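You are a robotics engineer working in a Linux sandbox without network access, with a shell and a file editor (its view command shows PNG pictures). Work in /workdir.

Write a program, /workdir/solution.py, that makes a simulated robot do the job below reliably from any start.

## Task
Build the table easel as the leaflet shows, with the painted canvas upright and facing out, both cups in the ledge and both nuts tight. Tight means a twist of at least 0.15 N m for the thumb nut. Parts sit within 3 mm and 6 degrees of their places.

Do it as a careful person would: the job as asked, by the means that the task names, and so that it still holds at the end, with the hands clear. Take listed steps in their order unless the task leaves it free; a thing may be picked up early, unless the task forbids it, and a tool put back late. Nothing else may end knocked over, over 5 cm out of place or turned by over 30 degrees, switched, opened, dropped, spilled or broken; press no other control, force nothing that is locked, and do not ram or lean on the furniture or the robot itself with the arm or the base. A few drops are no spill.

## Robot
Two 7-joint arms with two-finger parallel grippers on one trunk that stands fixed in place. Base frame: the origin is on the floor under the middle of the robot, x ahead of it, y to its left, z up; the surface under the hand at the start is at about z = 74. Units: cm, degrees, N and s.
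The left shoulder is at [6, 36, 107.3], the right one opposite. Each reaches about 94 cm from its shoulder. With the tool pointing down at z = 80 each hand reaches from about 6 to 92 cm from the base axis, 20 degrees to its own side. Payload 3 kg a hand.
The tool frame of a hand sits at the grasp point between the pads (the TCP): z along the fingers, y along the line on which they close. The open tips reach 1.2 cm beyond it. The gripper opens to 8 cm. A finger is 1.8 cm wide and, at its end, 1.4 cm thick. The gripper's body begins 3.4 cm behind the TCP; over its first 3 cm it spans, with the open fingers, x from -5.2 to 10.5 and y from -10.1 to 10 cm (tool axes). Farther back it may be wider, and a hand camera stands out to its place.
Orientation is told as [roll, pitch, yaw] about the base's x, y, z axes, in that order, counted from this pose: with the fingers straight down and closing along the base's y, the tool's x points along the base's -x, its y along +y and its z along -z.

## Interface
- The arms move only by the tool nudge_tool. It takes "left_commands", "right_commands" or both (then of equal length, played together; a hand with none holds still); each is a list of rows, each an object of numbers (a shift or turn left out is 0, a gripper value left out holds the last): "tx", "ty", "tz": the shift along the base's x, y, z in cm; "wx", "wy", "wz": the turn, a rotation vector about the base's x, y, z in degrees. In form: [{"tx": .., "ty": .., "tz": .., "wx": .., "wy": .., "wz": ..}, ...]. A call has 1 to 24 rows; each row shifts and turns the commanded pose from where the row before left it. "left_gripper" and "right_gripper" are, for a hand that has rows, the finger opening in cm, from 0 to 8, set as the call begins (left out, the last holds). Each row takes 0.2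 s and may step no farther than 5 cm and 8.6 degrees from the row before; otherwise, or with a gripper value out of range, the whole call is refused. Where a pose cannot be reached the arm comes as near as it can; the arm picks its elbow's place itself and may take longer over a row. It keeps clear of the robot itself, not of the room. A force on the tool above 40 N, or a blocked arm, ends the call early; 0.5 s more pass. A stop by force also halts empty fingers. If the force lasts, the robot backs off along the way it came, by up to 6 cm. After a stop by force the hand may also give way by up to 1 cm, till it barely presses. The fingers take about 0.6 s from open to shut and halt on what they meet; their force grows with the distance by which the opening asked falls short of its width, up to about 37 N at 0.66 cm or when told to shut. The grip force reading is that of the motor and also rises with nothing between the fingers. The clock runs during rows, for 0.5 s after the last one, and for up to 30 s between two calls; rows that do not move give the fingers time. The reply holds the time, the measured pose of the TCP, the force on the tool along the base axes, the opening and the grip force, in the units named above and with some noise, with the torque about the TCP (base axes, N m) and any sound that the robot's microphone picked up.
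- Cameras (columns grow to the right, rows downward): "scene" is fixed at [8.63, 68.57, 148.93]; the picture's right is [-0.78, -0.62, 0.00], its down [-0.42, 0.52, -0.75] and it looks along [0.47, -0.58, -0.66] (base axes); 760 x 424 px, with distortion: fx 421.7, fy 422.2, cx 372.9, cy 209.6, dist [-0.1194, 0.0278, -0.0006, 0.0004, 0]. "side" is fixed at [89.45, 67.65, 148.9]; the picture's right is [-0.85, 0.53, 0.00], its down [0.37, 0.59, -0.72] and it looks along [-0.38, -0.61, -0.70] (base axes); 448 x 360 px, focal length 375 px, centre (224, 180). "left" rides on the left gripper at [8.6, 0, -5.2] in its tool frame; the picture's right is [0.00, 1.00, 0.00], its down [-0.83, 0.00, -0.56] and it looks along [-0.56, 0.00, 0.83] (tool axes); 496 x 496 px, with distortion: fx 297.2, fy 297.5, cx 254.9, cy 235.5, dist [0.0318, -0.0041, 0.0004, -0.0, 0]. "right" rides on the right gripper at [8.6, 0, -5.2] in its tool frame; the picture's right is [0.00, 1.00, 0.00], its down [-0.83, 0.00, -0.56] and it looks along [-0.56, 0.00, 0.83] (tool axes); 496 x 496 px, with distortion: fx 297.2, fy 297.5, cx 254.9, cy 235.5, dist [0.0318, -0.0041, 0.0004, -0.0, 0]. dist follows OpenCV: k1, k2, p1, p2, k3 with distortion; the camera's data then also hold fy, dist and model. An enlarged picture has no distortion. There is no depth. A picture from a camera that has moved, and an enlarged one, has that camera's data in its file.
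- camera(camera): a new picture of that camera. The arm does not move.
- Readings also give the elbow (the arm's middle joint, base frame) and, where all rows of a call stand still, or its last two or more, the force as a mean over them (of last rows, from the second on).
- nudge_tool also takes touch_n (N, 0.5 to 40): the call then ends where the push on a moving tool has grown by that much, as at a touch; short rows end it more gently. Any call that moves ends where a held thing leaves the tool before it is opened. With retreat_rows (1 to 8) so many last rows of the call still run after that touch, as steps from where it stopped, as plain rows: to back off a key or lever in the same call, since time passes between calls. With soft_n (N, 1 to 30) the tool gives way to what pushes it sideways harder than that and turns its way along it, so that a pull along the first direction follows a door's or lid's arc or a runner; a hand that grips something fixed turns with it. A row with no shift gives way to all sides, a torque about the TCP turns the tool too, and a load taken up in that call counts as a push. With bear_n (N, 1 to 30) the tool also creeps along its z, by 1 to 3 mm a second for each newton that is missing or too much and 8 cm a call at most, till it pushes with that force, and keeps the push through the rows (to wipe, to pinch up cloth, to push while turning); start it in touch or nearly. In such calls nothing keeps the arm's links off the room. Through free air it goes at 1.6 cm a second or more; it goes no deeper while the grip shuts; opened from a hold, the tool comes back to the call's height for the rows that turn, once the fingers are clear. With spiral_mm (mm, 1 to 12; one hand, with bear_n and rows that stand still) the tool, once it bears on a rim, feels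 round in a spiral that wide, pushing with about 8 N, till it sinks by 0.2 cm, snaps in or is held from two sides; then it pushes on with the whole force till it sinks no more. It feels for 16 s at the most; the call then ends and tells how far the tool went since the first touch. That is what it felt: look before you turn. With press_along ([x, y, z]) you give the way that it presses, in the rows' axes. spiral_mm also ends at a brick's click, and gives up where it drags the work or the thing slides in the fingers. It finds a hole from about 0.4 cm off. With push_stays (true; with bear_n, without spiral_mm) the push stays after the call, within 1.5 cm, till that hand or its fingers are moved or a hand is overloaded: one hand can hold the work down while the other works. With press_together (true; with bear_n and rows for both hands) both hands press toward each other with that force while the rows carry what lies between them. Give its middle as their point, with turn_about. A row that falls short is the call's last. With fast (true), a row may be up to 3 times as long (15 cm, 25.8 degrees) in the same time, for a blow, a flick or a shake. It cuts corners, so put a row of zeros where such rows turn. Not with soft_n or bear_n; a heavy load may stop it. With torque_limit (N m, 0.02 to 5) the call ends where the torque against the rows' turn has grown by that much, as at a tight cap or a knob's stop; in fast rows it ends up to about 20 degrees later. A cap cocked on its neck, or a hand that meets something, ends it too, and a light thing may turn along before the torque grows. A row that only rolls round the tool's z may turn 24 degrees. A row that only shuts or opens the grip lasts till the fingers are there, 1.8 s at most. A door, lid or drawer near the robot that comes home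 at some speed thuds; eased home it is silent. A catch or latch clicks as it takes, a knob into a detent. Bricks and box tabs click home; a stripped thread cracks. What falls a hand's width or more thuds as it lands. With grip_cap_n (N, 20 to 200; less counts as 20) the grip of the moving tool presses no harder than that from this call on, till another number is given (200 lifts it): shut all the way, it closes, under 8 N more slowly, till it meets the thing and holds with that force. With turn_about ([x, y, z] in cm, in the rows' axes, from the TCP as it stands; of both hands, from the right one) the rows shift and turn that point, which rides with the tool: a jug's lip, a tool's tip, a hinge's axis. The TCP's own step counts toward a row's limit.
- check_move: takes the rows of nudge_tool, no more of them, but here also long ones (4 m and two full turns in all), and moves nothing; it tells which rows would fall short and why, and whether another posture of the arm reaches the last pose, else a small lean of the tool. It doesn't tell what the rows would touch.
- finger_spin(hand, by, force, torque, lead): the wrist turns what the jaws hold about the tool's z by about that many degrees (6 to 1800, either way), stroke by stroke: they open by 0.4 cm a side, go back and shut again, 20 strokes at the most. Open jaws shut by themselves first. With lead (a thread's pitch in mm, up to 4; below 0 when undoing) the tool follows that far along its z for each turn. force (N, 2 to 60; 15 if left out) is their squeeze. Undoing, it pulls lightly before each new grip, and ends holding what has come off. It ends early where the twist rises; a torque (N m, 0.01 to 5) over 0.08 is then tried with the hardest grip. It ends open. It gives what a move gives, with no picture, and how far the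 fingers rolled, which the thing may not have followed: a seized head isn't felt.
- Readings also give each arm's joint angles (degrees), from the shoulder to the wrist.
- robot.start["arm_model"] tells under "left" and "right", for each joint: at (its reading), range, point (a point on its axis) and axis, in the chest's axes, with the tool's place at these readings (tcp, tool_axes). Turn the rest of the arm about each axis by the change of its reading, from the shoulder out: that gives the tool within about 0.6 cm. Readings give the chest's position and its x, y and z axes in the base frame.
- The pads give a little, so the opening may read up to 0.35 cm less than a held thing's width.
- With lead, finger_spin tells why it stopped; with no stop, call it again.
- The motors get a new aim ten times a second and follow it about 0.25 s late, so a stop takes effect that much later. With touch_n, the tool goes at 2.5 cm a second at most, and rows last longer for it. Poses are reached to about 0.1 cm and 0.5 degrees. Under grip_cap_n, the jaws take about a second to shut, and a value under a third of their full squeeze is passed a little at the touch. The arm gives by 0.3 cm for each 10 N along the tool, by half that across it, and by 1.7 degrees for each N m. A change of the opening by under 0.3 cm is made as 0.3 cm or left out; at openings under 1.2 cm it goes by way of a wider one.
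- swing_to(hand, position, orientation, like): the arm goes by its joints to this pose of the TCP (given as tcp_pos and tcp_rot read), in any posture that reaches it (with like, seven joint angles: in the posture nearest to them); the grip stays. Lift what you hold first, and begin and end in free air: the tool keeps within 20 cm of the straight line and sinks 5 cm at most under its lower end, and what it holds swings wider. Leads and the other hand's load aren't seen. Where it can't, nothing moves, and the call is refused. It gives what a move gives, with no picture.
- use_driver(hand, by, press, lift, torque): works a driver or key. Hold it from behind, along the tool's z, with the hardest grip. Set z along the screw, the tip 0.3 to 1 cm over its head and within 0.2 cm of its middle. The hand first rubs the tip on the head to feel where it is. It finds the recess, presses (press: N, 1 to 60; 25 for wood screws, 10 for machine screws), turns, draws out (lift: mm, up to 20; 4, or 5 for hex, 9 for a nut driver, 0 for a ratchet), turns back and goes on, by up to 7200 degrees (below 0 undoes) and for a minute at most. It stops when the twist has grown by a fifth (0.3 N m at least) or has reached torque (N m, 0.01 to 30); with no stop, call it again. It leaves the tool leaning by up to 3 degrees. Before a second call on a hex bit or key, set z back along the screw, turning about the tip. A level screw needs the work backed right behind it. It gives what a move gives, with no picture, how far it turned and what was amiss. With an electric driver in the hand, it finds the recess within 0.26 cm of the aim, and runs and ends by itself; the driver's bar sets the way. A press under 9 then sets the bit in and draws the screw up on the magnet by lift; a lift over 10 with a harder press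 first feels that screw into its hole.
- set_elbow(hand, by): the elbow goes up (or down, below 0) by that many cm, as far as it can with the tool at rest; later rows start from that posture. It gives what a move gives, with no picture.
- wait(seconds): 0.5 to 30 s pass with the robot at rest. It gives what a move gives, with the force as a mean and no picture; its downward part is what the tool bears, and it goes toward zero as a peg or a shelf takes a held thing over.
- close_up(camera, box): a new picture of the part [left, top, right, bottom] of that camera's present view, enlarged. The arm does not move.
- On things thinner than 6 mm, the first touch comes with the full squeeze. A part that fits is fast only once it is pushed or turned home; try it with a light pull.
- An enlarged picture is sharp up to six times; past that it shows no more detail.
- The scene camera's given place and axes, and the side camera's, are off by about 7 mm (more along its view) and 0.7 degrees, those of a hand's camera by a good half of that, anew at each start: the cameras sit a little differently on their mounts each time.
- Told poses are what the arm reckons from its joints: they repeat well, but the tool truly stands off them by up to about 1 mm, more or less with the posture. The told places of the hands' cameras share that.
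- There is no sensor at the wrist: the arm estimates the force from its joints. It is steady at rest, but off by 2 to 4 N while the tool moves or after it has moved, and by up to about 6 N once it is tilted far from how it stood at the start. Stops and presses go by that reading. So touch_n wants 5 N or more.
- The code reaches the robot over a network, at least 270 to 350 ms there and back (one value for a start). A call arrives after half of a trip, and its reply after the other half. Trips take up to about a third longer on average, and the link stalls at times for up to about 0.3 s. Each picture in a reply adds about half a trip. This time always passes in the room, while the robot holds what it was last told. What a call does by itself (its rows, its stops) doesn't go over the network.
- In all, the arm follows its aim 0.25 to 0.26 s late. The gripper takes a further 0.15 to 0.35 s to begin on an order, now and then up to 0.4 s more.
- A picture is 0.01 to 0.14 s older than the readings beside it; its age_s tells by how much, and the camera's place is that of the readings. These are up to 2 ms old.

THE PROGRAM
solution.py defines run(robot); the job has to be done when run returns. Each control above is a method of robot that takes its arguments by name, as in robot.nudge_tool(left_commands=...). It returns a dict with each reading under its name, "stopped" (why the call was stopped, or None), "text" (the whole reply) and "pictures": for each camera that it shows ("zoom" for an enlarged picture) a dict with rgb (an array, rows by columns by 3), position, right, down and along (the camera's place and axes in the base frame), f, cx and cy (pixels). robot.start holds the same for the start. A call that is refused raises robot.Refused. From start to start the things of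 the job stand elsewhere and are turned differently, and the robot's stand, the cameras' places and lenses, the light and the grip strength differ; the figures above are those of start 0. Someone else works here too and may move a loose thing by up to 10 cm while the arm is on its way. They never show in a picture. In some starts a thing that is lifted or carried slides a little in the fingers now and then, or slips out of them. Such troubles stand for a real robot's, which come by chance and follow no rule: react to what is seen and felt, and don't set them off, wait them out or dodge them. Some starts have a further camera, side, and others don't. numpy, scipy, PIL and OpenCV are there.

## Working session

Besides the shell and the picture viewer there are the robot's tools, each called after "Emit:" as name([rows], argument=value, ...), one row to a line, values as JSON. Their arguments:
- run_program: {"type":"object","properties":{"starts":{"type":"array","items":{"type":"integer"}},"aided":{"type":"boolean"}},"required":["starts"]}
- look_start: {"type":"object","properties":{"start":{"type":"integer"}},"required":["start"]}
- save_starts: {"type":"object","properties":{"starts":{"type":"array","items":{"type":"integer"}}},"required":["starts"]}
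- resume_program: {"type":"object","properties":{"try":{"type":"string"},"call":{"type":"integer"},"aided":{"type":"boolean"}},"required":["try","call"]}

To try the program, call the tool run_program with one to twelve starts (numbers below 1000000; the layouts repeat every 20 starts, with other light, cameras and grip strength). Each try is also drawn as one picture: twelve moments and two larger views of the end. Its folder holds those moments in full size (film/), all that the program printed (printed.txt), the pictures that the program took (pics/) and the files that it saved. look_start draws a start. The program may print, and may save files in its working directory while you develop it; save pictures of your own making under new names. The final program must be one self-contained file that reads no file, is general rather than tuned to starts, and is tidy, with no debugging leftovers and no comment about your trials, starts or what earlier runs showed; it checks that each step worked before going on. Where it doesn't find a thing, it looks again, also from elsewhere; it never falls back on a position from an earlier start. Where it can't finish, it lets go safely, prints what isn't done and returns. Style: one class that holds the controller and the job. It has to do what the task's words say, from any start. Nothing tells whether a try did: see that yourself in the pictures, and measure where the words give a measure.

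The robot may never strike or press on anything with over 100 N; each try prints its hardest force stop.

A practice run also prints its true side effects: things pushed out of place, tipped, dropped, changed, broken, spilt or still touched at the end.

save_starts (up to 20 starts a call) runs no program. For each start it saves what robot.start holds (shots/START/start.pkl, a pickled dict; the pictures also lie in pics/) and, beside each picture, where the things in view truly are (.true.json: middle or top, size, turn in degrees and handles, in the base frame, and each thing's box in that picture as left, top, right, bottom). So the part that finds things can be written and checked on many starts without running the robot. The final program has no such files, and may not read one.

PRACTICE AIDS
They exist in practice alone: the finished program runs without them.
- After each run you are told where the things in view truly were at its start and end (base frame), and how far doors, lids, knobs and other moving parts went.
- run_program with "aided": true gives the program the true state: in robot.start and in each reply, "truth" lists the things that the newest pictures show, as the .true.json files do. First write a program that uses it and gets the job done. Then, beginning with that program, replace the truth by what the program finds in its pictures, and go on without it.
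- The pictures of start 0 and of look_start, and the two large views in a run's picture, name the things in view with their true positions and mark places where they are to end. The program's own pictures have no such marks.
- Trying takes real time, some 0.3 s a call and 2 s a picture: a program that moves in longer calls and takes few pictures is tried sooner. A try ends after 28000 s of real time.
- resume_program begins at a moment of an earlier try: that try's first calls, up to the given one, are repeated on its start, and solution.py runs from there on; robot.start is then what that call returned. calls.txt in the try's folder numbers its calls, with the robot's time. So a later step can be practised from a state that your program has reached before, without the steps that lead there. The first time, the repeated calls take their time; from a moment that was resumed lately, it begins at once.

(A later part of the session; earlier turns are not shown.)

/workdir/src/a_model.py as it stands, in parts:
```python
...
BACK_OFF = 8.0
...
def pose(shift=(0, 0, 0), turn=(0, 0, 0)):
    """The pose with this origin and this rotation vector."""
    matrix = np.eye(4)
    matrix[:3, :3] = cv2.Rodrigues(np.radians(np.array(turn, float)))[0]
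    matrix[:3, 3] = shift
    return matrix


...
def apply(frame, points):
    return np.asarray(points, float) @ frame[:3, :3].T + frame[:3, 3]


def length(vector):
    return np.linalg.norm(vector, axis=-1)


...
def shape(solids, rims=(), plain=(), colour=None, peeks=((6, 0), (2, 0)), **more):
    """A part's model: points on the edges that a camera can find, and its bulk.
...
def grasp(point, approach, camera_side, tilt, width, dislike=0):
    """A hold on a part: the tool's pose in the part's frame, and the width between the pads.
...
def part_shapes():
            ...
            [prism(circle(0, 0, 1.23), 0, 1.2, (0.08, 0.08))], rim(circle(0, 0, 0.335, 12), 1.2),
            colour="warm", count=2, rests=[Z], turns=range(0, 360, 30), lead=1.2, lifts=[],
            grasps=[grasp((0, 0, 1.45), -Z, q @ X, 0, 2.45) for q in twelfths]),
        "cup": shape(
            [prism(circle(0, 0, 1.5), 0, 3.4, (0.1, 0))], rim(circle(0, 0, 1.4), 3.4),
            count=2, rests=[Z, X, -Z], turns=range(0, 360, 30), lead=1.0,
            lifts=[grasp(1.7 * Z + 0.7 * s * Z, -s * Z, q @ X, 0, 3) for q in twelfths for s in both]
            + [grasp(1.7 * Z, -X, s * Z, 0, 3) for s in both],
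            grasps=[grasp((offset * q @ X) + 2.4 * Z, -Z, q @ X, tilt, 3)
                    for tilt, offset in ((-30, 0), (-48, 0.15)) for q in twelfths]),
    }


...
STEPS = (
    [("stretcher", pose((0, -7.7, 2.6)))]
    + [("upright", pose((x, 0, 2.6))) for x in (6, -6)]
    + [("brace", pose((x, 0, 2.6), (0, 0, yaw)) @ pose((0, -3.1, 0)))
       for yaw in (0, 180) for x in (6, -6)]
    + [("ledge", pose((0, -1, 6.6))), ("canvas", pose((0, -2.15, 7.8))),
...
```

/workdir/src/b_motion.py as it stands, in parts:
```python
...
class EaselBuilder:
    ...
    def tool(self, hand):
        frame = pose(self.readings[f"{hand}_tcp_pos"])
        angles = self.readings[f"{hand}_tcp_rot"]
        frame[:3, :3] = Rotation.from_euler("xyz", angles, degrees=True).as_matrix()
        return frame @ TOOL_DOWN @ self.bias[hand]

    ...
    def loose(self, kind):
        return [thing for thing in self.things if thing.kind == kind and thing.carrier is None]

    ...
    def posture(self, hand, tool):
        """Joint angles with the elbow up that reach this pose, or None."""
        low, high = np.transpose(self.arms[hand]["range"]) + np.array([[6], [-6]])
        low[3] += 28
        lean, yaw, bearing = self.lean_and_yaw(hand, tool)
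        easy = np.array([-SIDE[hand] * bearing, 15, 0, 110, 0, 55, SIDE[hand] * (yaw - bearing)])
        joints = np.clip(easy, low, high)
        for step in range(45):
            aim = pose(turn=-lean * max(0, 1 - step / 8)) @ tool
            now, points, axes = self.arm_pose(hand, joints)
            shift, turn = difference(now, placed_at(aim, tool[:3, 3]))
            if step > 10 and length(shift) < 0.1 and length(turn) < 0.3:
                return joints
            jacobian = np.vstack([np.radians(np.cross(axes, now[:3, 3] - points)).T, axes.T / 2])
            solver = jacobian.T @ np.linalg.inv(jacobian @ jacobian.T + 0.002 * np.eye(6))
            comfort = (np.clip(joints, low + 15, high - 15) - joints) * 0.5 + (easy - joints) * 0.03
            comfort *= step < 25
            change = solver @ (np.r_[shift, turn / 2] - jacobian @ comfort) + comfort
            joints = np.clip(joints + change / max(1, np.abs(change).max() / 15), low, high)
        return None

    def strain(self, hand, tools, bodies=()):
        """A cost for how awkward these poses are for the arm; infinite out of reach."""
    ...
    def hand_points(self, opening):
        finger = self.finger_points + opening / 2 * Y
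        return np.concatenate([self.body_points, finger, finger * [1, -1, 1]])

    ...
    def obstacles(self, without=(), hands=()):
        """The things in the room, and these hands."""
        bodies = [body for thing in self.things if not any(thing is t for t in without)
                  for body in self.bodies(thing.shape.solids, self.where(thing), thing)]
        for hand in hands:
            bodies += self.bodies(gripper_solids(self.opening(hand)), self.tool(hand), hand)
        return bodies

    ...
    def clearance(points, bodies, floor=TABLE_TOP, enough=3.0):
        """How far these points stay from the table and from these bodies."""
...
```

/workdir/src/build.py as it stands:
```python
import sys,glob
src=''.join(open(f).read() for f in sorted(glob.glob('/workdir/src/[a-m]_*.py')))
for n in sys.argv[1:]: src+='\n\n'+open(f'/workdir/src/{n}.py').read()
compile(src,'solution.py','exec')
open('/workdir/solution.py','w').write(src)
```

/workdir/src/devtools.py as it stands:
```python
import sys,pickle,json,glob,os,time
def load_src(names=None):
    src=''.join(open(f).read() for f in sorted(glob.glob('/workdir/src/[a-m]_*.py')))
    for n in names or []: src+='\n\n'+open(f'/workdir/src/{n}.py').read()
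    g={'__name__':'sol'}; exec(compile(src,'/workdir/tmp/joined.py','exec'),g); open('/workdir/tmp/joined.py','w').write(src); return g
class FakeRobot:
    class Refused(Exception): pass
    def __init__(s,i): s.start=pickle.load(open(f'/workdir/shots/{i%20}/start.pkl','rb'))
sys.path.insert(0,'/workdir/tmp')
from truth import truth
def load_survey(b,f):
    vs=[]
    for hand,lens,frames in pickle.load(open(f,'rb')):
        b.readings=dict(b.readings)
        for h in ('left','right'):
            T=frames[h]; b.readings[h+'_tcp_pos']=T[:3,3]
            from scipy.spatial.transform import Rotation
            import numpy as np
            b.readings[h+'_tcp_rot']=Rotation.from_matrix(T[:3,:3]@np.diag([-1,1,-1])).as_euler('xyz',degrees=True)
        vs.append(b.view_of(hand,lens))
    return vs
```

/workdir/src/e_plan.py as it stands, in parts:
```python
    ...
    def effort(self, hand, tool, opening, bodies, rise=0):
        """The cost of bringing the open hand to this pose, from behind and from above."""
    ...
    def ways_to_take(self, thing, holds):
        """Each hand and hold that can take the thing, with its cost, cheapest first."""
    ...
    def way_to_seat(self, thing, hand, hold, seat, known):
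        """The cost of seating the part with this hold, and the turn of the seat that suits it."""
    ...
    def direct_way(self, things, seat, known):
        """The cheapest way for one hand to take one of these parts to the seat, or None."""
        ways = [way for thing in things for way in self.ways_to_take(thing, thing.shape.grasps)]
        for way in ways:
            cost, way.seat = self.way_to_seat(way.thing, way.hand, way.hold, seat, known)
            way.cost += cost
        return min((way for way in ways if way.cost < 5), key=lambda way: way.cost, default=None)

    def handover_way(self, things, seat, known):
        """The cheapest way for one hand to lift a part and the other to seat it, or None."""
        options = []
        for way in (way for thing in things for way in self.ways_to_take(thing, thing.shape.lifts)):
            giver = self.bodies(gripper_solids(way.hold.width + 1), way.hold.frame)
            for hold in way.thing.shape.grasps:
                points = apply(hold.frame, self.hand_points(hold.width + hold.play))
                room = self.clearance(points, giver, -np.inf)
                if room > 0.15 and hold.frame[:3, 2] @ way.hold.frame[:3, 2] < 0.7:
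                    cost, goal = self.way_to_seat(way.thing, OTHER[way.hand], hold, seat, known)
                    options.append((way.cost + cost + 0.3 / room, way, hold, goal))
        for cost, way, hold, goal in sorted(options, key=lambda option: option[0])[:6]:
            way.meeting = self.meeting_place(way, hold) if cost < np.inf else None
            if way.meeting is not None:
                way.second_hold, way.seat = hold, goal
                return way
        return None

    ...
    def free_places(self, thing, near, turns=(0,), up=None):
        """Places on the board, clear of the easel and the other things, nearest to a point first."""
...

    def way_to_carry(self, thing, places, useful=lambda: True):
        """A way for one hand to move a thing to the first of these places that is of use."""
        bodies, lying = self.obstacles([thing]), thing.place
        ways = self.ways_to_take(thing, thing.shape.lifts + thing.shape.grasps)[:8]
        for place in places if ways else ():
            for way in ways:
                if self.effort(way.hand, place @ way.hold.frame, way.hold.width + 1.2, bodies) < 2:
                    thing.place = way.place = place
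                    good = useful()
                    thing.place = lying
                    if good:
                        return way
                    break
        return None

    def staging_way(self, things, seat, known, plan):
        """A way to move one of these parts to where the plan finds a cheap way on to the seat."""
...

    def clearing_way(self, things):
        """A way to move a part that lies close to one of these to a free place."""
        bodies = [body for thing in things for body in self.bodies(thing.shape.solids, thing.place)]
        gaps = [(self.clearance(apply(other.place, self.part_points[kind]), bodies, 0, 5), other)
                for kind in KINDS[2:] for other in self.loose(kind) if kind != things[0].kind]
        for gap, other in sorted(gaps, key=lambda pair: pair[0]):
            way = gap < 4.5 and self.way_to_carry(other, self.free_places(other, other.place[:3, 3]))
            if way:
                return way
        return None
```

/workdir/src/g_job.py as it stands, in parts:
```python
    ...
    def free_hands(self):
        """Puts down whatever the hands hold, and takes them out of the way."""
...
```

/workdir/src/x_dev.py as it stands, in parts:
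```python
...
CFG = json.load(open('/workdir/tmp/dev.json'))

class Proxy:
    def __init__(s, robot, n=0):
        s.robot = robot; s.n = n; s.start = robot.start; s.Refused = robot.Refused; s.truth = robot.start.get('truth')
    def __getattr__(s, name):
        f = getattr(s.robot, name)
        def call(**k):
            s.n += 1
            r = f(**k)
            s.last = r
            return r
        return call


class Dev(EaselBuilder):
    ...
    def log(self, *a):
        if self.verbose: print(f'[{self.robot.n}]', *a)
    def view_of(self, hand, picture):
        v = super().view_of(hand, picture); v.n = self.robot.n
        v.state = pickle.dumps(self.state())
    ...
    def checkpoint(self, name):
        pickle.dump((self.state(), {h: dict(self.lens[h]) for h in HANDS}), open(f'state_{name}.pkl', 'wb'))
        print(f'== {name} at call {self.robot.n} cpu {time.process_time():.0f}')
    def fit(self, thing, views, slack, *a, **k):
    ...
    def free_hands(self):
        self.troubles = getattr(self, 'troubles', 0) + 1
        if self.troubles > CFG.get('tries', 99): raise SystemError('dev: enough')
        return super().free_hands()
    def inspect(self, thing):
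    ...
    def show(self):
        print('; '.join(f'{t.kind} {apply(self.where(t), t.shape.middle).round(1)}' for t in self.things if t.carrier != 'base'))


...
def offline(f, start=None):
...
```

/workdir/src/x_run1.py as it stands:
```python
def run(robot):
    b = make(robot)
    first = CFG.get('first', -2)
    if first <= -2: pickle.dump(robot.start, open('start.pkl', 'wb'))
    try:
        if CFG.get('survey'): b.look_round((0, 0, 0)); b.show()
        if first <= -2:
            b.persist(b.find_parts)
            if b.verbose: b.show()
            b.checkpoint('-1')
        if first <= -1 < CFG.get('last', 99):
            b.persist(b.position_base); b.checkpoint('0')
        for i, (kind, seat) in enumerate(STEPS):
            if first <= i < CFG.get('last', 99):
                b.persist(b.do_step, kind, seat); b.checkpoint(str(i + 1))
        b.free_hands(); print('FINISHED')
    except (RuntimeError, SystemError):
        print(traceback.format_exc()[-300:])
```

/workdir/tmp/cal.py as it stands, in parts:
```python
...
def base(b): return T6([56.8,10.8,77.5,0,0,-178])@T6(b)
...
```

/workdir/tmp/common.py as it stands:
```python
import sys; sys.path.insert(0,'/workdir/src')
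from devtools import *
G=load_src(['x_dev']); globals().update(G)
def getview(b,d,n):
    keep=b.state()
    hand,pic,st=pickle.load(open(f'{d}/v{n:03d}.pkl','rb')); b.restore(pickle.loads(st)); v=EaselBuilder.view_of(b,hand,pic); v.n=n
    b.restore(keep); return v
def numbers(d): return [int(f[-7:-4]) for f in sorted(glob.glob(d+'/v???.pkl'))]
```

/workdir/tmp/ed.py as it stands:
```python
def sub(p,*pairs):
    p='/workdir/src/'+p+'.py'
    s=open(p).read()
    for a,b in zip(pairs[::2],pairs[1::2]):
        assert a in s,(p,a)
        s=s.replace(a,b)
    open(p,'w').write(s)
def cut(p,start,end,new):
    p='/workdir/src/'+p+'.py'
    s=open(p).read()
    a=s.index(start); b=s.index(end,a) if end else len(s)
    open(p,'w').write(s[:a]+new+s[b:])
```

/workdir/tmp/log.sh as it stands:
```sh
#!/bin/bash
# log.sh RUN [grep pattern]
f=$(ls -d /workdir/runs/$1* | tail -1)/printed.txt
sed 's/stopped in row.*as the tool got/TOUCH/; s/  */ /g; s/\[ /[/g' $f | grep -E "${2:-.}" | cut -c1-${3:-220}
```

```bash
cd /workdir && ls runs/028_start10/v*.pkl | tail -1; cat > tmp/why.py <<'E'
from common import *
def why(b,hand,tool,opening,thing,rise=0):
    points=b.hand_points(opening); bodies=b.obstacles([thing])
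    swept = np.concatenate([apply(tool, points - back * Z) for back in (0, 2, 5, BACK_OFF)]+ [apply(tool, points) + up * Z for up in np.arange(2, rise + 4, 2)])
    c={}
    for x in bodies:
        r=b.clearance(swept,[x],0)
        if r<.7: c[x.owner.kind]=round(float(min(r,c.get(x.owner.kind,9))),2)
    g=swept[:,2].min()-74
    if g<0.3: c['table']=round(float(g),2)
    q=b.posture(hand,tool)
    print('  ',hand,'z',tool[:3,2],'x',tool[:3,0],c,None if q is None else q.round(),'%.2f %.2f %.2f'%(b.strain(hand,[tool]),b.strain(hand,[tool],bodies),b.effort(hand,tool,opening,bodies,rise)))
E
cat > tmp/q.py <<'E'
from why import *
b=offline('runs/028_start10/v746.pkl'); b.show()
cups=b.loose('cup')
for th in cups:
    print(th.place[:3,3],th.place[:3,2])
    print(' grasps',[(w.hand,round(w.cost,2)) for w in b.ways_to_take(th,th.shape.grasps)][:6])
    print(' lifts',[(w.hand,round(w.cost,2)) for w in b.ways_to_take(th,th.shape.lifts)][:6])
for n,hand in ((12,'right'),(13,'left')):
  seat=STEPS[n][1]
  for k in (0,12):
    print(n,k)
    for turn in (0,30,-30,60,-60,90,-90):
        why(b,hand,b.base.place@seat@pose(turn=(turn+(180 if n==13 else 0))*Z)@th.shape.grasps[k].frame,4,th,1)
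E
python3 tmp/q.py
```

```text
runs/028_start10/v746.pkl
board [57.9 11.9 74.4]; leaflet [94.6  4.4 87.2]; base [53.5 14.7 76.2]; cup [38.9  8.6 75.5]; cup [75.8  5.8 75.8]
[40.56  8.69 75.54] [-1.   -0.06 -0.01]
 grasps [('right', np.float64(1.44)), ('left', np.float64(2.21)), ('left', np.float64(2.91))]
 lifts [('right', np.float64(0.65)), ('left', np.float64(1.47))]
[75.8   5.75 74.06] [-0.01 -0.    1.  ]
 grasps [('right', np.float64(0.42)), ('right', np.float64(0.73)), ('right', np.float64(0.97)), ('right', np.float64(1.09))]
 lifts []
12 0
   right z [-0.    0.5  -0.87] x [ 0.01 -0.87 -0.5 ] {'ledge': -0.09} [  8.  31.  32. 123.  34.  15. -88.] 0.49 0.78 inf
   right z [-0.25  0.43 -0.87] x [ 0.44 -0.75 -0.5 ] {'canvas': 0.66, 'ledge': -0.09, 'rail': 0.59} [  15.   32.   21.  114.   30.   39. -112.] 0.23 0.83 inf
   right z [ 0.25  0.43 -0.87] x [-0.43 -0.76 -0.5 ] {'canvas': 0.61, 'ledge': -0.09, 'rail': 0.69} [ 14.  30.  27. 130.  15.  -5. -40.] 0.68 1.28 inf
   right z [-0.43  0.24 -0.87] x [ 0.75 -0.43 -0.5 ] {'canvas': 0.56, 'ledge': -0.09, 'upright': 0.47, 'rail': 0.43} [  22.   37.   14.  101.   21.   59. -130.] 0.14 inf inf
   right z [ 0.43  0.25 -0.87] x [-0.75 -0.44 -0.5 ] {'canvas': -0.13, 'ledge': -0.09, 'upright': 0.6} [ 57.  29. -17. 131.  -7.  -8.  21.] 0.65 inf inf
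   right z [-0.5  -0.01 -0.87] x [ 0.87  0.   -0.5 ] {'canvas': 0.1, 'ledge': -0.09, 'upright': -0.77, 'rail': -0.09} [  30.   42.    8.   89.   12.   74. -150.] 0.08 inf inf
   right z [ 0.5  -0.   -0.87] x [-0.87 -0.01 -0.5 ] {'canvas': -0.78, 'ledge': -0.09, 'upright': 0.19, 'rail': -0.25} [ 76.  32. -36. 126. -31.   8.  77.] 0.59 inf inf
12 12
   right z [-0.    0.74 -0.67] x [ 0.01 -0.67 -0.74] {'ledge': -0.07} [ -19.   47.   58.  125.   47.    7. -114.] 0.79 0.89 inf
   right z [-0.37  0.64 -0.67] x [ 0.34 -0.58 -0.74] {'ledge': -0.07} [   3.   38.   30.  111.   43.   47. -126.] 0.30 0.41 inf
   right z [ 0.37  0.64 -0.67] x [-0.33 -0.59 -0.74] {'canvas': 0.64, 'ledge': -0.07} None inf inf inf
   right z [-0.64  0.36 -0.67] x [ 0.58 -0.33 -0.74] {'canvas': 0.58, 'ledge': -0.07, 'upright': 0.48} [  15.   45.   18.   92.   28.   74. -135.] 0.18 1.10 inf
   right z [ 0.64  0.37 -0.67] x [-0.58 -0.34 -0.74] {'canvas': -0.12, 'ledge': -0.07, 'upright': 0.63} None inf inf inf
   right z [-0.74 -0.01 -0.67] x [ 0.67  0.   -0.74] {'canvas': 0.1, 'ledge': -0.07, 'upright': -0.5} [  26.   55.   10.   69.   16.   98. -149.] 0.11 1.51 inf
   right z [ 0.74  0.   -0.67] x [-0.67 -0.01 -0.74] {'canvas': -0.74, 'ledge': -0.07, 'upright': 0.55} [105.  55. -64. 130. -31.  -8.  97.] 1.20 2.63 inf
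13 0
   left z [ 0.   -0.5  -0.86] x [-0.    0.86 -0.5 ] {'ledge': -0.09} [ -12.   14.   19.  140.   51.   34. -129.] 0.98 1.26 inf
   left z [ 0.25 -0.44 -0.86] x [-0.44  0.74 -0.5 ] {'canvas': 0.58, 'ledge': -0.09, 'rail': 0.54} [ -21.   14.   34.  144.   76.   15. -122.] 1.34 1.93 inf
   left z [-0.25 -0.44 -0.86] x [ 0.43  0.75 -0.5 ] {'canvas': 0.66, 'ledge': -0.09, 'rail': 0.64} [  -6.   18.   11.  132.   33.   49. -141.] 0.55 1.14 inf
   left z [ 0.44 -0.25 -0.86] x [-0.75  0.43 -0.5 ] {'canvas': -0.15, 'ledge': -0.09, 'upright': 0.6, 'rail': 0.38} [-41.  24.  53. 155.  21. -20. -46.] 1.93 inf inf
   left z [-0.43 -0.26 -0.87] x [ 0.75  0.44 -0.5 ] {'canvas': 0.54, 'ledge': -0.09, 'upright': 0.44, 'rail': 0.66} [   0.   22.    6.  124.   18.   60. -156.] 0.25 inf inf
   left z [ 0.5  -0.   -0.87] x [-0.87 -0.01 -0.5 ] {'canvas': -0.78, 'ledge': -0.09, 'upright': 0.16, 'rail': -0.27} [ 52.  20. -39. 156. -10. -21.  29.] 1.83 inf inf
   left z [-0.5  -0.01 -0.87] x [ 0.87  0.   -0.5 ] {'canvas': 0.08, 'ledge': -0.09, 'upright': -0.75, 'rail': -0.09} [   9.   24.    2.  119.    5.   66. -173.] 0.10 inf inf
13 12
   left z [ 0.01 -0.75 -0.66] x [-0.    0.66 -0.75] {'ledge': -0.07} [ -21.   19.   20.  137.   64.   48. -145.] 0.85 0.95 inf
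   left z [ 0.38 -0.64 -0.66] x [-0.34  0.57 -0.75] {'canvas': 0.61, 'ledge': -0.07} [ -30.   16.   35.  144.  100.   31. -151.] 1.35 1.45 inf
   left z [-0.37 -0.65 -0.67] x [ 0.33  0.58 -0.75] {'ledge': -0.07} [ -14.   25.   13.  124.   39.   65. -148.] 0.32 0.42 inf
   left z [ 0.65 -0.37 -0.67] x [-0.58  0.33 -0.75] {'canvas': -0.14, 'ledge': -0.07, 'upright': 0.63} None inf inf inf
   left z [-0.64 -0.38 -0.67] x [ 0.58  0.33 -0.74] {'canvas': 0.55, 'ledge': -0.07, 'upright': 0.46} [  -4.   32.    8.  111.   21.   80. -158.] 0.08 1.00 inf
   left z [ 0.74  0.   -0.67] x [-0.67 -0.01 -0.74] {'canvas': -0.74, 'ledge': -0.07, 'upright': 0.54} None inf inf inf
   left z [-0.74 -0.01 -0.67] x [ 0.67  0.   -0.74] {'canvas': 0.08, 'ledge': -0.07, 'upright': -0.52} [   7.   36.    2.  103.    6.   89. -173.] 0.02 1.41 inf
```

```bash
cd /workdir && cat > tmp/e.py <<'E'
from ed import *
sub('a_model','grasp((offset * q @ X) + 2.4 * Z, -Z, q @ X, tilt, 3)','grasp(offset * q @ X + 2.7 * Z, -Z, q @ X, tilt, 3)')
E
python3 tmp/e.py; cat > tmp/q.py <<'E'
from why import *
b=offline('runs/028_start10/v746.pkl'); b.show()
cups=b.loose('cup')
th=cups[1]
for h in th.shape.lifts[1:24:4]: why(b,'right',th.place@h.frame,4.6,th)
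for n in (12,13):
    for th in cups:
        t0=time.time(); known={}; seat=STEPS[n][1]
        w=b.direct_way([th],seat,known); h=b.handover_way([th],seat,known); s=b.staging_way([th],seat,known,b.direct_way)
        print(n,th.place[:2,3],w and (w.hand,w.cost),h and (h.hand,h.cost,h.meeting[:3,3]),s and (s.hand,s.place[:3,3],s.place[:3,2]),'%.1f'%(time.time()-t0))
E
python3 tmp/q.py
```

```text
board [57.9 11.9 74.4]; leaflet [94.6  4.4 87.2]; base [53.5 14.7 76.2]; cup [38.9  8.6 75.5]; cup [75.8  5.8 75.8]
   right z [ 0.01  0.   -1.  ] x [0.99 0.11 0.01] {} None inf inf inf
   right z [ 0.01  0.   -1.  ] x [0.4  0.92 0.  ] {'board': 0.36} None inf inf inf
   right z [ 0.01  0.   -1.  ] x [-0.59  0.8  -0.  ] {'board': 0.36} None inf inf inf
   right z [ 0.01  0.   -1.  ] x [-0.99 -0.11 -0.01] {} None inf inf inf
   right z [ 0.01  0.   -1.  ] x [-0.4  -0.92 -0.  ] {'board': 0.36} None inf inf inf
   right z [ 0.01  0.   -1.  ] x [ 0.59 -0.8   0.  ] {'board': 0.36} None inf inf inf
12 [40.56  8.69] ('right', np.float64(3.5450208220758537)) None ('right', array([49.71, -8.03, 76.37]), array([-1.  , -0.06,  0.  ])) 19.1
12 [75.8   5.75] ('right', np.float64(3.0918383077345584)) None ('right', array([64.01, -8.06, 74.87]), array([0., 0., 1.])) 66.6
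13 [40.56  8.69] ('left', np.float64(4.320520992666323)) None ('left', array([49.09, 36.74, 76.37]), array([-0.75,  0.66,  0.  ])) 25.0
13 [75.8   5.75] None None ('right', array([45.82, 37.86, 74.87]), array([0., 0., 1.])) 69.4
```

```bash
cd /workdir && cat > tmp/e.py <<'E'
from ed import *
sub('a_model','offset * q @ X + 2.7 * Z','offset * q @ X + 2.8 * Z')
cut('e_plan','    def way_to_carry(','    def clearing_way(','''    def ways_to_carry(self, thing, places):
        """For each of these places that one hand can move the thing to, the cheapest way."""
        bodies = self.obstacles([thing])
        takes = self.ways_to_take(thing, thing.shape.lifts + thing.shape.grasps)[:12]
        for place in places if takes else ():
            best = Record(cost=5)
            for way in takes:
                if way.cost + 0.5 < best.cost:
                    cost = self.effort(way.hand, place @ way.hold.frame, way.hold.width + 1.2, bodies)
                    if cost < 2 and way.cost + cost < best.cost:
                        best = Record(**{**vars(way), "cost": way.cost + cost, "place": place})
            if best.cost < 5:
                yield best

    def way_to_carry(self, thing, places):
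        return next(self.ways_to_carry(thing, places), None)

    def staging_way(self, things, seat, known, plan):
        """A way to move one of these parts to where the plan finds a cheap way on to the seat."""
        best = (np.inf, None)
        for thing in things:
            lying = thing.place
            turns = [0] if lying[2, 2] > 0.9 and len(thing.shape.turns) > 4 else range(-135, 181, 45)
            near = (lying[:3, 3] + apply(self.base.place, seat[:3, 3] * [3, 0, 0])) / 2
            places = list(itertools.islice(self.free_places(thing, near, turns), 60))
            for way in self.ways_to_carry(thing, places):
                thing.place = way.place
                onward = way.cost + 1 < best[0] and plan([thing], seat, known)
                thing.place = lying
                if onward and way.cost + onward.cost < best[0]:
                    best = (way.cost + onward.cost, way)
                if best[0] < 2.5:
                    return best[1]
        return best[1]

''')
cut('e_plan','        ways = [way for thing in things for way in self.ways_to_take(thing, thing.shape.grasps)]','    def handover_way','''        best = None
        for way in (way for thing in things for way in self.ways_to_take(thing, thing.shape.grasps)):
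            limit = best.cost if best else 5
            if way.cost < limit:
                cost, way.seat = self.way_to_seat(way.thing, way.hand, way.hold, seat, known)
                way.cost += cost
                best = way if way.cost < limit else best
        return best

''')
sub('b_motion','''        joints = np.clip(easy, low, high)
        for step in range(45):''','''        joints, last_miss = np.clip(easy, low, high), np.inf
        for step in range(45):''','''                return joints
            jacobian''','''                return joints
            if step % 4 == 0:
                if step > 12 and length(shift) > max(1, 0.9 * last_miss):
                    break
                last_miss = length(shift)
            jacobian''')
E
python3 tmp/e.py; python3 tmp/q.py | tail -4;  python3 src/build.py x_dev x_run1
```

```text
12 [40.56  8.69] ('right', np.float64(2.996553839802589)) None ('right', array([58.74, -6.95, 76.37]), array([ 0.75, -0.66,  0.  ])) 8.4
12 [75.8   5.75] ('right', np.float64(2.479851584407469)) None ('right', array([ 70.09, -26.03,  74.87]), array([0., 0., 1.])) 19.6
13 [40.56  8.69] ('left', np.float64(3.770321716599594)) None ('left', array([65.92, 36.25, 76.37]), array([-0.06,  1.  ,  0.  ])) 9.0
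13 [75.8   5.75] None None ('right', array([ 64.06, -20.06,  74.87]), array([0., 0., 1.])) 27.9
```

Emit:
resume_program(try="025_start10", call=676)

```text
start 10: the program ran to its end; ended at 2043 s after 111 calls; force stops 0; side effects: none; picture: runs/029_start10/film.png
truly, at the start (base frame, cm): easel base middle [60.1, 12.1, 76.2], turned -90.0 degrees; front stretcher middle [55.6, 34.0, 75.8], turned -90.0 degrees; upright middle [45.9, 37.5, 75.8], turned -155.0 degrees; corner brace middle [47.4, -2.0, 75.6], turned -110.0 degrees; corner brace middle [47.4, -9.7, 75.6], turned -110.0 degrees; upright middle [50.9, 37.5, 75.8], turned -155.0 degrees; corner brace middle [47.5, -17.4, 75.6], turned -110.0 degrees; corner brace middle [47.5, -25.1, 75.6], turned -110.0 degrees; canvas ledge middle [73.7, 39.2, 75.7], turned 65.0 degrees; painted canvas middle [69.7, -9.9, 82.4], turned -90.0 degrees; clamp rail middle [61.5, -9.4, 75.8], turned -90.0 degrees; dipper cup middle [75.9, 5.8, 75.7], turned 18.0 degrees; dipper cup middle [39.0, 8.6, 75.5], turned 93.0 degrees; thumb nut middle [47.6, 5.9, 75.5], turned -43.0 degrees; thumb nut middle [55.4, 0.4, 75.5], turned -7.0 degrees; long grey parts board middle [58.1, 12.1, 75.0], turned -90.0 degrees
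truly, at the end (base frame, cm): easel base middle [53.6, 14.9, 76.2], turned -90.0 degrees; front stretcher middle [46.0, 14.9, 77.8], turned 90.0 degrees; upright middle [53.6, 20.9, 88.0], turned 176.0 degrees; corner brace middle [56.8, 20.9, 79.0], turned -90.0 degrees; corner brace middle [56.8, 8.9, 79.0], turned -90.0 degrees; upright middle [53.6, 8.9, 88.0], turned -94.0 degrees; corner brace middle [50.5, 20.9, 79.0], turned 89.0 degrees; corner brace middle [50.5, 8.9, 79.0], turned 90.0 degrees; canvas ledge middle [52.7, 14.9, 82.4], turned -90.0 degrees; painted canvas middle [51.5, 14.8, 90.2], turned 90.0 degrees; clamp rail middle [52.4, 15.0, 98.0], turned -90.0 degrees; dipper cup middle [52.7, 4.0, 84.0], turned 48.0 degrees; dipper cup middle [52.7, 25.9, 84.0], turned 175.0 degrees; thumb nut middle [53.6, 8.9, 99.5], turned -67.0 degrees; thumb nut middle [53.6, 20.9, 99.5], turned -154.0 degrees; folded white t-shirt middle [53.7, -47.0, 77.1], turned -89.0 degrees
 fit cup@left v761 sup [0.83] n=72 d [-0.03 -0.04  0.02] [ 0.  -1.4 -0.1] sd [0.01 0.01 0.01]
[766]   fit cup@left v766 sup [0.73] n=48 d [0.01 0.01 0.  ] [ 0.  -0.  -0.1] sd [0.01 0.01 0.01]
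[766]   fit cup@left v766 sup [0.73] n=48 d [0.01 0.01 0.  ] [ 0.  -0.  -0.1] sd [0.01 0.01 0.01]
[766]   fit cup@left v766 sup [0.79] n=52 d [0.01 0.01 0.  ] [-0.7 -0.  -0.9] sd [0.01 0.01 0.01]
[767]   fit base@None v767 sup [0.79 0.  ] n=57 d [-0.16 -0.05 -0.03] [0.2 0.1 0.4] sd [0.01 0.02 0.02]
[767]   fit ledge@base v767 sup [0.83 0.94] n=179 d [-0.01 -0.01  0.  ] [0.  0.3 0. ] sd [0.01 0.01 0.01]
[770]   fit cup@left v770 sup [0.82] n=53 d [-0. -0. -0.] [-0.2 -0.   0.1] sd [0.01 0.01 0.01]
[770]   fit cup@left v770 sup [0.87] n=76 d [-0. -0. -0.] [-0.1  0.1  0. ] sd [0.01 0.   0.01]
[771]   fit base@None v771 sup [0.81 0.   0.66 1.  ] n=93 d [-0.01 -0.   -0.  ] [0.2 0.1 0. ] sd [0.03 0.03 0.03]
[771]   fit ledge@base v771 sup [0.87 0.95 0.86 0.98] n=312 d [-0.03 -0.01 -0.  ] [0.1 0.2 0. ] sd [0.02 0.02 0.02]
[774]   fit cup@left v774 sup [0.92] n=81 d [-0.  0.  0.] [ 0.   0.1 -0.1] sd [0.01 0.   0.01]
[774]   fit cup@left v774 sup [0.92] n=81 d [-0.  0.  0.] [ 0.   0.1 -0.1] sd [0.01 0.   0.01]
[774]   fit base@None v773 sup [0.81 0.   0.65 1.   0.66] n=118 d [-0.01  0.01  0.01] [0. 0. 0.] sd [0.03 0.03 0.02]
[774]   fit ledge@base v773 sup [0.87 0.95 0.86 0.98 0.87] n=359 d [-0.04  0.   -0.  ] [0.1 0.1 0. ] sd [0.02 0.02 0.02]
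[777]   shortfall 1.37
[777]   shortfall 1.37
[778]   nudge_tool left {'touch_n': 6} -> None F [-1.0, -2.3, -1.7] at [52.7  25.97 85.21] op 2.94
[779]   fit cup@left v779 sup [1.] n=17 d [-0.05  0.    0.03] [-0.1  0.6  0.1] sd [0.06 0.01 0.02]
[779]   shortfall 0.10
[780]   fit cup@left v780 sup [1.] n=18 d [-0. -0.  0.] [-0.1  0.2  0. ] sd [0.06 0.01 0.02]
[780]   shortfall 0.10
[783]   fit base@None v783 sup [0.75] n=58 d [0.   0.07 0.02] [0. 0. 0.] sd [0.01 0.02 0.01]
[783]   fit base@None v783 sup [0.75] n=58 d [0.   0.07 0.02] [0. 0. 0.] sd [0.01 0.02 0.01]
[783]   fit base@None v783 sup [0.72] n=55 d [-0.    0.07  0.07] [0.  0.4 0. ] sd [0.01 0.02 0.02]
[783]   fit cup@base v783 sup [0.85] n=45 d [-0.    0.02  0.01] [ 0.3  1.7 -0. ] sd [0.08 0.04 0.01]
[783]   fit cup@base v783 sup [0.85] n=45 d [-0.    0.02  0.01] [ 0.3  1.7 -0. ] sd [0.08 0.04 0.01]
[783]   fit cup@base v783 sup [0.83] n=44 d [-0. -0. -0.] [-0.   0.2 -0. ] sd [0.04 0.02 0.01]
[783] inspect cup [-0.06  0.03  0.01] [ 0.3  1.7 -0. ]
== 14 at call 783 cpu 11
FINISHED
```

```bash
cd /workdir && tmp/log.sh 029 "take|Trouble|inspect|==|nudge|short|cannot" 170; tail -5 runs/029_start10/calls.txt
```

```text
[717] take cup right at [75.8 5.8 76.8] z [0.26 0.43 -0.86] x [-0.43 -0.75 -0.5 ]
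[724] nudge_tool right {'touch_n': 8} -> None F [-0.8, -0.6, 1.3] at [75.8 5.72 76.86] op 4.54
[742] shortfall 1.38
[742] shortfall 1.38
[743] nudge_tool right {'touch_n': 6} -> None F [-0.2, 0.7, 1.2] at [52.61 3.89 85.2 ] op 2.94
[744] shortfall 0.11
[745] shortfall 0.11
[748] inspect cup [0.04 0.04 -0.1 ] [-0.2 -2.6 -0.1]
== 13 at call 748 cpu 8
[750] take cup left at [37.8 8.5 75.6] z [0.68 0.04 -0.74] x [0.73 0.05 0.68]
[758] nudge_tool left {'touch_n': 8} -> None F [-2.4, -2.3, 1.4] at [37.73 8.51 75.69] op 4.59
[777] shortfall 1.37
[777] shortfall 1.37
[778] nudge_tool left {'touch_n': 6} -> None F [-1.0, -2.3, -1.7] at [52.7 25.97 85.21] op 2.94
[779] shortfall 0.10
[780] shortfall 0.10
[783] inspect cup [-0.06 0.03 0.01] [0.3 1.7 -0. ]
== 14 at call 783 cpu 11
783 2029.5 s close_up
784 2030.4 s check_move
785 2036.1 s nudge_tool
786 2038.2 s nudge_tool
787 2043.1 s swing_to
```

View /workdir/runs/029_start10/film.png

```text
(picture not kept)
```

```bash
cd /workdir && ls runs/029_start10 | grep -v -E '^(v|o)[0-9]'; echo '{"verbose":1,"tries":4}' > tmp/dev.json
```

```text
calls.txt
film
film.png
pics
printed.txt
solution.py
state_13.pkl
state_14.pkl
```

Emit:
run_program(starts=[0])

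```text
start 0: the program ran to its end; ended at 1940 s after 866 calls; force stops 0; side effects: none; picture: runs/030_start0/film.png
truly, at the start (base frame, cm): easel base middle [56.8, 10.8, 76.2], turned -178.0 degrees; front stretcher middle [49.9, 28.9, 75.8], turned -88.0 degrees; upright middle [40.1, 32.1, 75.8], turned -147.0 degrees; corner brace middle [42.5, -7.4, 75.6], turned -109.0 degrees; corner brace middle [42.8, -15.0, 75.6], turned -109.0 degrees; upright middle [45.1, 32.3, 75.8], turned -147.0 degrees; corner brace middle [43.0, -22.7, 75.6], turned -109.0 degrees; corner brace middle [43.2, -30.4, 75.6], turned -109.0 degrees; canvas ledge middle [58.9, 37.8, 75.8], turned 76.0 degrees; painted canvas middle [65.0, -14.7, 82.4], turned -88.0 degrees; clamp rail middle [56.8, -14.4, 75.8], turned -88.0 degrees; dipper cup middle [59.7, -28.6, 76.6], turned 96.0 degrees; dipper cup middle [73.1, -15.4, 75.5], turned 96.0 degrees; thumb nut middle [50.2, -4.6, 75.5], turned 57.0 degrees; thumb nut middle [48.7, -13.3, 75.5], turned -3.0 degrees; folded white t-shirt middle [48.7, -51.9, 77.1], turned -89.0 degrees
truly, at the end (base frame, cm): easel base middle [52.1, 9.9, 76.2], turned -87.0 degrees; front stretcher middle [44.5, 9.6, 77.8], turned 93.0 degrees; upright middle [52.4, 4.0, 88.0], turned 90.0 degrees; corner brace middle [55.0, 16.1, 79.0], turned -88.0 degrees; corner brace middle [55.6, 4.1, 79.0], turned -87.0 degrees; upright middle [51.9, 15.9, 88.0], turned 179.0 degrees; corner brace middle [48.7, 15.8, 79.0], turned 93.0 degrees; corner brace middle [49.3, 3.8, 79.0], turned 93.0 degrees; canvas ledge middle [51.1, 9.9, 82.4], turned -87.0 degrees; painted canvas middle [50.0, 9.9, 90.2], turned -87.0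 degrees; clamp rail middle [51.0, 10.0, 98.0], turned -87.0 degrees; dipper cup middle [51.6, -1.0, 84.0], turned 58.0 degrees; dipper cup middle [50.6, 20.8, 84.0], turned -21.0 degrees; thumb nut middle [51.9, 15.9, 99.5], turned -144.0 degrees; thumb nut middle [52.4, 4.0, 99.5], turned -171.0 degrees; folded white t-shirt middle [48.7, -51.9, 77.1], turned -89.0 degrees
  0.21] [ 0.3  0.3 -0. ]
== 11 at call 715 cpu 97
[715] take nut right at [ 51.7 -29.1  76.3] z [-0.01 -0.   -1.  ] x [ 0.86 -0.5  -0.  ]
[731]   fit stud@base v731 sup [0.4 0.5] n=9 d [-0.12  0.22  0.02] [0. 0. 0.] sd [0.02 0.04 0.06]
[735]   fit base@None v735 sup [0.81 0.97 0.79 0.  ] n=119 d [ 0.01 -0.02 -0.06] [-0.1  0.  -0. ] sd [0.02 0.02 0.04]
[738]   fit base@None v737 sup [0.84 0.93 0.79 0.   0.81] n=177 d [ 0.   -0.01 -0.01] [-0.2  0.   0. ] sd [0.02 0.02 0.03]
[752]   fit nut@base v752 sup [0.33] n=45 d [0.06 0.03 0.01] [ 0.6 -0.4  2.5] sd [0.01 0.02 0.03]
[758]   fit nut@base v758 sup [0.26] n=35 d [ 0.04  0.14 -0.18] [-0.2 -0.2 -0. ] sd [0.01 0.02 0.01]
[763]   fit nut@base v763 sup [0.09] n=12 d [-0.01 -0.03  0.02] [-0.   0.1  0. ] sd [0.01 0.03 0.03]
[767]   finger_spin right {'hand': 'right', 'by': 900, 'lead': 1, 'force': 20, 'torque': 0.23} -> the twist at the wrist rose to the torque asked for F [-0.7, -0.6, -1.2] at [ 51.82  16.02 100.59] op 3.74
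[768]   fit nut@base v768 sup [0.28] n=37 d [-0.01  0.03 -0.01] [ 0.5  0.1 -0. ] sd [0.01 0.01 0.01]
[772]   finger_spin right {'hand': 'right', 'by': 900, 'lead': 1, 'force': 20, 'torque': 0.23} -> the twist at the wrist rose to the torque asked for F [-1.4, -1.4, 0.8] at [ 52.06  15.85 100.64] op 3.74
[776] inspect nut [ 0.06 -0.02  0.12] [-0.7  0.6  0.1]
== 12 at call 776 cpu 104
[776] take cup right at [ 59.7 -28.7  77.8] z [-0.71  0.21 -0.67] x [ 0.65 -0.19 -0.74]
[781]   fit cup@None v781 sup [0.85 0.22] n=99 d [-0.01 -0.01 -0.  ] [ 0.   0.  -0.8] sd [0.01 0.   0.  ]
[807] inspect cup [ 0.04 -0.02  0.03] [ 0.5 -1.1  0.1]
== 13 at call 807 cpu 110
[807] take cup right at [ 73.1 -15.4  75.6] z [-0.01 -0.   -1.  ] x [-0.99 -0.1   0.01]
[824]   nudge_tool right {'touch_n': 5} -> stopped in row 7 (right hand): the force on the tool changed by as much as was asked; the commanded pose now lies on the row's line, as far along as the tool got F [-2.0, -1.0, -0.1] at [41.94 32.71 76.68] op 2.86
[830] take cup left at [42.6 33.6 76.6] z [-0.42 -0.52 -0.75] x [-0.47 -0.58  0.67]
[846]   fit base@None v846 sup [0.71 0.  ] n=43 d [-0.23  0.18 -0.03] [0.1 0.1 0.2] sd [0.01 0.02 0.02]
[850]   fit base@None v850 sup [0.71 0.   0.67 1.  ] n=79 d [ 0.01  0.   -0.01] [-0.  0. -0.] sd [0.03 0.03 0.03]
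[853]   fit base@None v852 sup [0.71 0.   0.66 1.   0.66] n=104 d [ 0.   -0.01 -0.  ] [-0.  0. -0.] sd [0.03 0.03 0.02]
[862] inspect cup [-0.11 -0.05 -0.  ] [ 0.4  2.4 -0. ]
== 14 at call 862 cpu 124
FINISHED
```

```bash
cd /workdir; tmp/log.sh 030 "take|Trouble|inspect|==|nudge|spin|cannot|nut@|text" 150 | grep -v "^==" | head -90
```

```text
[109] fit nut@None v106 sup [1. 0.19 0.9 ] n=268 d [-0.01 -0.02 0.01] [0.3 -0.5 -0. ] sd [0.02 0.02 0.04]
[122] take nut left at [50.1 -4.6 76.3] z [0. 0. -1.] x [0.87 0.5 0. ]
[138] nudge_tool left {'touch_n': 5} -> TOUCH F [-1.0, 1.2, 0.1] at [51.74 -28.99 76.49] op 2.39
[143] take base right at [56.8 10.8 76.5] z [-0. 0. -1.] x [-1. -0.03 0. ]
[159] nudge_tool right {'touch_n': 5} -> TOUCH F [-0.4, 1.0, -1.8] at [52.03 9.9 76.67] op 3.18
[167] take stretcher left at [49.3 25.2 76.6] z [-0.01 0.42 -0.91] x [-0.03 0.91 0.42]
[181] take stretcher right at [53.1 -4.5 96.6] z [-0.36 0.71 -0.61] x [-0.92 -0.39 0.1 ]
[206] nudge_tool right {'touch_n': 8} -> TOUCH F [-1.5, 0.4, 1.4] at [44.39 9.66 78.99] op 1.73
[211] inspect stretcher [0.05 -0. 0.11] [-0. -0.4 0.3]
[211] take upright right at [39.9 34.8 76.5] z [-0.01 0.34 -0.94] x [-0.03 0.94 0.34]
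[237] nudge_tool right {'touch_n': 8} -> TOUCH F [-0.6, -1.0, -1.6] at [52.33 3.18 86.85] op 1.73
[243] inspect upright [0.04 0. -0.02] [-0.1 -0.2 -0. ]
[247] take upright left at [44.9 34.9 76.5] z [-0.01 0.5 -0.87] x [-0.03 0.87 0.5 ]
[277] inspect upright [-0.02 -0.12 0.02] [-0.1 0. 0.8]
[277] take brace left at [43. -29.6 76.4] z [0. -0.21 -0.98] x [-0.02 0.98 -0.21]
[291] take brace right at [52.5 -5. 108.9] z [-0.29 0.77 -0.57] x [0.94 0.11 -0.33]
[322] nudge_tool right {'touch_n': 8} -> TOUCH F [-0.4, 1.2, -0.5] at [49.03 3.71 80.53] op 1.34
[331] inspect brace [-0.06 0.32 0.49] [0.4 1.1 1.1] [-0.03 0.05 0.03] [0.7 -0.1 0. ]
[334] take brace left at [42.8 -21.9 76.4] z [0. -0.21 -0.98] x [-0.02 0.98 -0.21]
[348] take brace right at [52.5 -4.9 109. ] z [-0.3 0.76 -0.58] x [0.93 0.11 -0.34]
[378] nudge_tool right {'touch_n': 8} -> TOUCH F [-0.1, 1.3, -0.3] at [48.76 15.68 80.49] op 1.34
[387] inspect brace [-0.03 0.61 0.34] [-1.5 0. 0.3] [-0.03 -0.05 -0.06] [0.1 -0.2 -0. ]
[390] take brace left at [42.6 -14.1 76.4] z [0. -0.21 -0.98] x [-0.02 0.98 -0.21]
[404] take brace right at [52.6 -4.9 109. ] z [-0.29 0.76 -0.58] x [0.94 0.11 -0.33]
[439] inspect brace [-0.03 -0.11 -0.05] [0.2 0.1 0.3]
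[439] take brace right at [42.4 -6.4 76.4] z [0. -0.21 -0.98] x [-0.02 0.98 -0.21]
[455] take brace left at [53.6 -3.1 108.4] z [-0.25 -0.76 -0.59] x [-0.86 -0.1 0.5 ]
[489] inspect brace [0.03 -0.09 -0.04] [0.4 -0.1 -0.6]
[489] take ledge left at [58.7 37.9 76.6] z [0.01 -0. -1. ] x [0.24 0.97 0. ]
[504] nudge_tool left {'touch_n': 5} -> TOUCH F [-1.9, 1.1, -1.8] at [51.91 36.92 76.57] op 5.58
[509] take ledge right at [42.9 31.5 76.6] z [0.36 0.22 -0.91] x [-0.77 -0.47 -0.42]
[519] nudge_tool right {} -> stopped in row 5 (right hand): the held thing left the tool; the commanded pose is now the measured one F [-0.4, 0.4, -1.
Trouble: the right hand was stopped (stopped in row 5 (right hand): the held thing left the tool; the commanded pose is now the measured one).
[544] fit nut@None v544 sup [0.88 0.86 0.24] n=266 d [0.01 -0.02 0.03] [0.4 -0.8 0. ] sd [0.02 0.02 0.04]
[544] fit nut@None v544 sup [0.95 0.09 0.99] n=227 d [-0.12 -0.17 0.04] [0.5 -0.5 0. ] sd [0.02 0.03 0.04]
[545] take ledge right at [42.6 31.5 76.6] z [0.36 0.22 -0.91] x [-0.78 -0.46 -0.42]
[586] inspect ledge [0.01 -0.05 0.01] [-0.1 -0. 0. ]
[587] take canvas right at [65. -16.2 88.8] z [0. 0. -1.] x [0.03 -1. -0. ]
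[617] inspect canvas [-0.06 -0.12 -0.03] [-0.1 -0.1 -0. ]
[618] take rail right at [56.7 -14.5 76.4] z [-0. 0. -1.] x [0.03 -1. -0. ]
[646] nudge_tool right {'touch_n': 8} -> TOUCH F [-1.3, -0.7, -0.1] at [50.91 9.85 98.74] op 4.97
[651] inspect rail [-0.15 -0.07 0.02] [1.8 -0.4 0.1]
[654] take nut left at [48.5 -13.3 76.3] z [0. 0. -1.] x [-0.52 0.86 0. ]
[658] fit nut@None v658 sup [0.25] n=35 d [0.06 0.02 0. ] [-0.7 -1.9 2. ] sd [0.01 0.02 0.03]
[694] fit nut@base v694 sup [0.42] n=59 d [-0.15 0.02 -0.33] [0.4 -0.8 -0.4] sd [0.02 0. 0.03]
[700] fit nut@base v700 sup [0.13] n=18 d [0.01 -0.01 -0.02] [0.2 -0. -0. ] sd [0.02 0. 0.02]
[704] fit nut@base v704 sup [0.2] n=26 d [-0.06 0. -0.06] [0.2 0.1 -0. ] sd [0.02 0. 0.01]
[706] finger_spin right {'hand': 'right', 'by': 900, 'lead': 1, 'force': 20, 'torque': 0.23} -> the twist at the wrist rose to the torque asked for F 
[707] fit nut@base v707 sup [0.3] n=40 d [0.01 -0.04 0.01] [0. -0.2 0. ] sd [0.02 0.01 0.01]
[711] finger_spin right {'hand': 'right', 'by': 900, 'lead': 1, 'force': 20, 'torque': 0.23} -> the twist at the wrist rose to the torque asked for F 
[715] inspect nut [-0.15 -0.04 0.21] [0.3 0.3 -0. ]
[715] take nut right at [51.7 -29.1 76.3] z [-0.01 -0. -1. ] x [0.86 -0.5 -0. ]
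[752] fit nut@base v752 sup [0.33] n=45 d [0.06 0.03 0.01] [0.6 -0.4 2.5] sd [0.01 0.02 0.03]
[758] fit nut@base v758 sup [0.26] n=35 d [0.04 0.14 -0.18] [-0.2 -0.2 -0. ] sd [0.01 0.02 0.01]
[763] fit nut@base v763 sup [0.09] n=12 d [-0.01 -0.03 0.02] [-0. 0.1 0. ] sd [0.01 0.03 0.03]
[767] finger_spin right {'hand': 'right', 'by': 900, 'lead': 1, 'force': 20, 'torque': 0.23} -> the twist at the wrist rose to the torque asked for F 
[768] fit nut@base v768 sup [0.28] n=37 d [-0.01 0.03 -0.01] [0.5 0.1 -0. ] sd [0.01 0.01 0.01]
[772] finger_spin right {'hand': 'right', 'by': 900, 'lead': 1, 'force': 20, 'torque': 0.23} -> the twist at the wrist rose to the torque asked for F 
[776] inspect nut [0.06 -0.02 0.12] [-0.7 0.6 0.1]
[776] take cup right at [59.7 -28.7 77.8] z [-0.71 0.21 -0.67] x [0.65 -0.19 -0.74]
[807] inspect cup [0.04 -0.02 0.03] [0.5 -1.1 0.1]
[807] take cup right at [73.1 -15.4 75.6] z [-0.01 -0. -1. ] x [-0.99 -0.1 0.01]
[824] nudge_tool right {'touch_n': 5} -> TOUCH F [-2.0, -1.0, -0.1] at [41.94 32.71 76.68] op 2.86
[830] take cup left at [42.6 33.6 76.6] z [-0.42 -0.52 -0.75] x [-0.47 -0.58 0.67]
[862] inspect cup [-0.11 -0.05 -0. ] [0.4 2.4 -0. ]
```

View /workdir/runs/030_start0/film.png

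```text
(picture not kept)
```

```bash
cd /workdir && du -sh runs/030_start0; ls -l --time-style=full-iso runs/030_start0/{start.pkl,state_14.pkl} | cut -c30-; cat > tmp/e.py <<'E'
from ed import *
sub('x_dev',"""        if self.verbose: print(f'[{self.robot.n}]', *a)
""","""        if self.verbose:
            with open('log.txt' if CFG.get('keep', 1) else '/dev/stdout', 'a') as f: print(f'[{self.robot.n}]', *a, file=f)
""","""        print(f'== {name} at call {self.robot.n} cpu {time.process_time():.0f}')""","""        self.log(f'== {name} cpu {time.process_time():.0f}')""",
"""        print('; '.join(f'{t.kind}""","""        self.log('; '.join(f'{t.kind}""",
"""        self.troubles = getattr(self, 'troubles', 0) + 1
""","""        self.troubles = getattr(self, 'troubles', 0) + 1
        self.log('free_hands')
""",
"class Proxy:","""_print = print
def print(*a, **k):
    if k or not CFG.get('keep', 1): return _print(*a, **k)
    with open('log.txt', 'a') as f: _print(*a, file=f)
    _print(f'[{Proxy.calls}]', ' '.join(map(str, a)).replace('; the commanded pose is now the measured one', '')[-300:])


class Proxy:
    calls = 0""","            s.n += 1\n","            s.n += 1; Proxy.calls = s.n\n")
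sub('x_run1',"b.free_hands(); print('FINISHED')","b.troubles = 0; b.free_hands(); print('FINISHED')")
E
python3 tmp/e.py; python3 src/build.py x_dev x_run1; sed -i 's/printed.txt/log.txt/' tmp/log.sh; echo '{"verbose":1,"tries":5}' > tmp/dev.json
```

```text
449M	runs/030_start0
962 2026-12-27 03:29:28.235434905 +0000 runs/030_start0/start.pkl
465 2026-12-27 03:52:59.080288192 +0000 runs/030_start0/state_14.pkl
```

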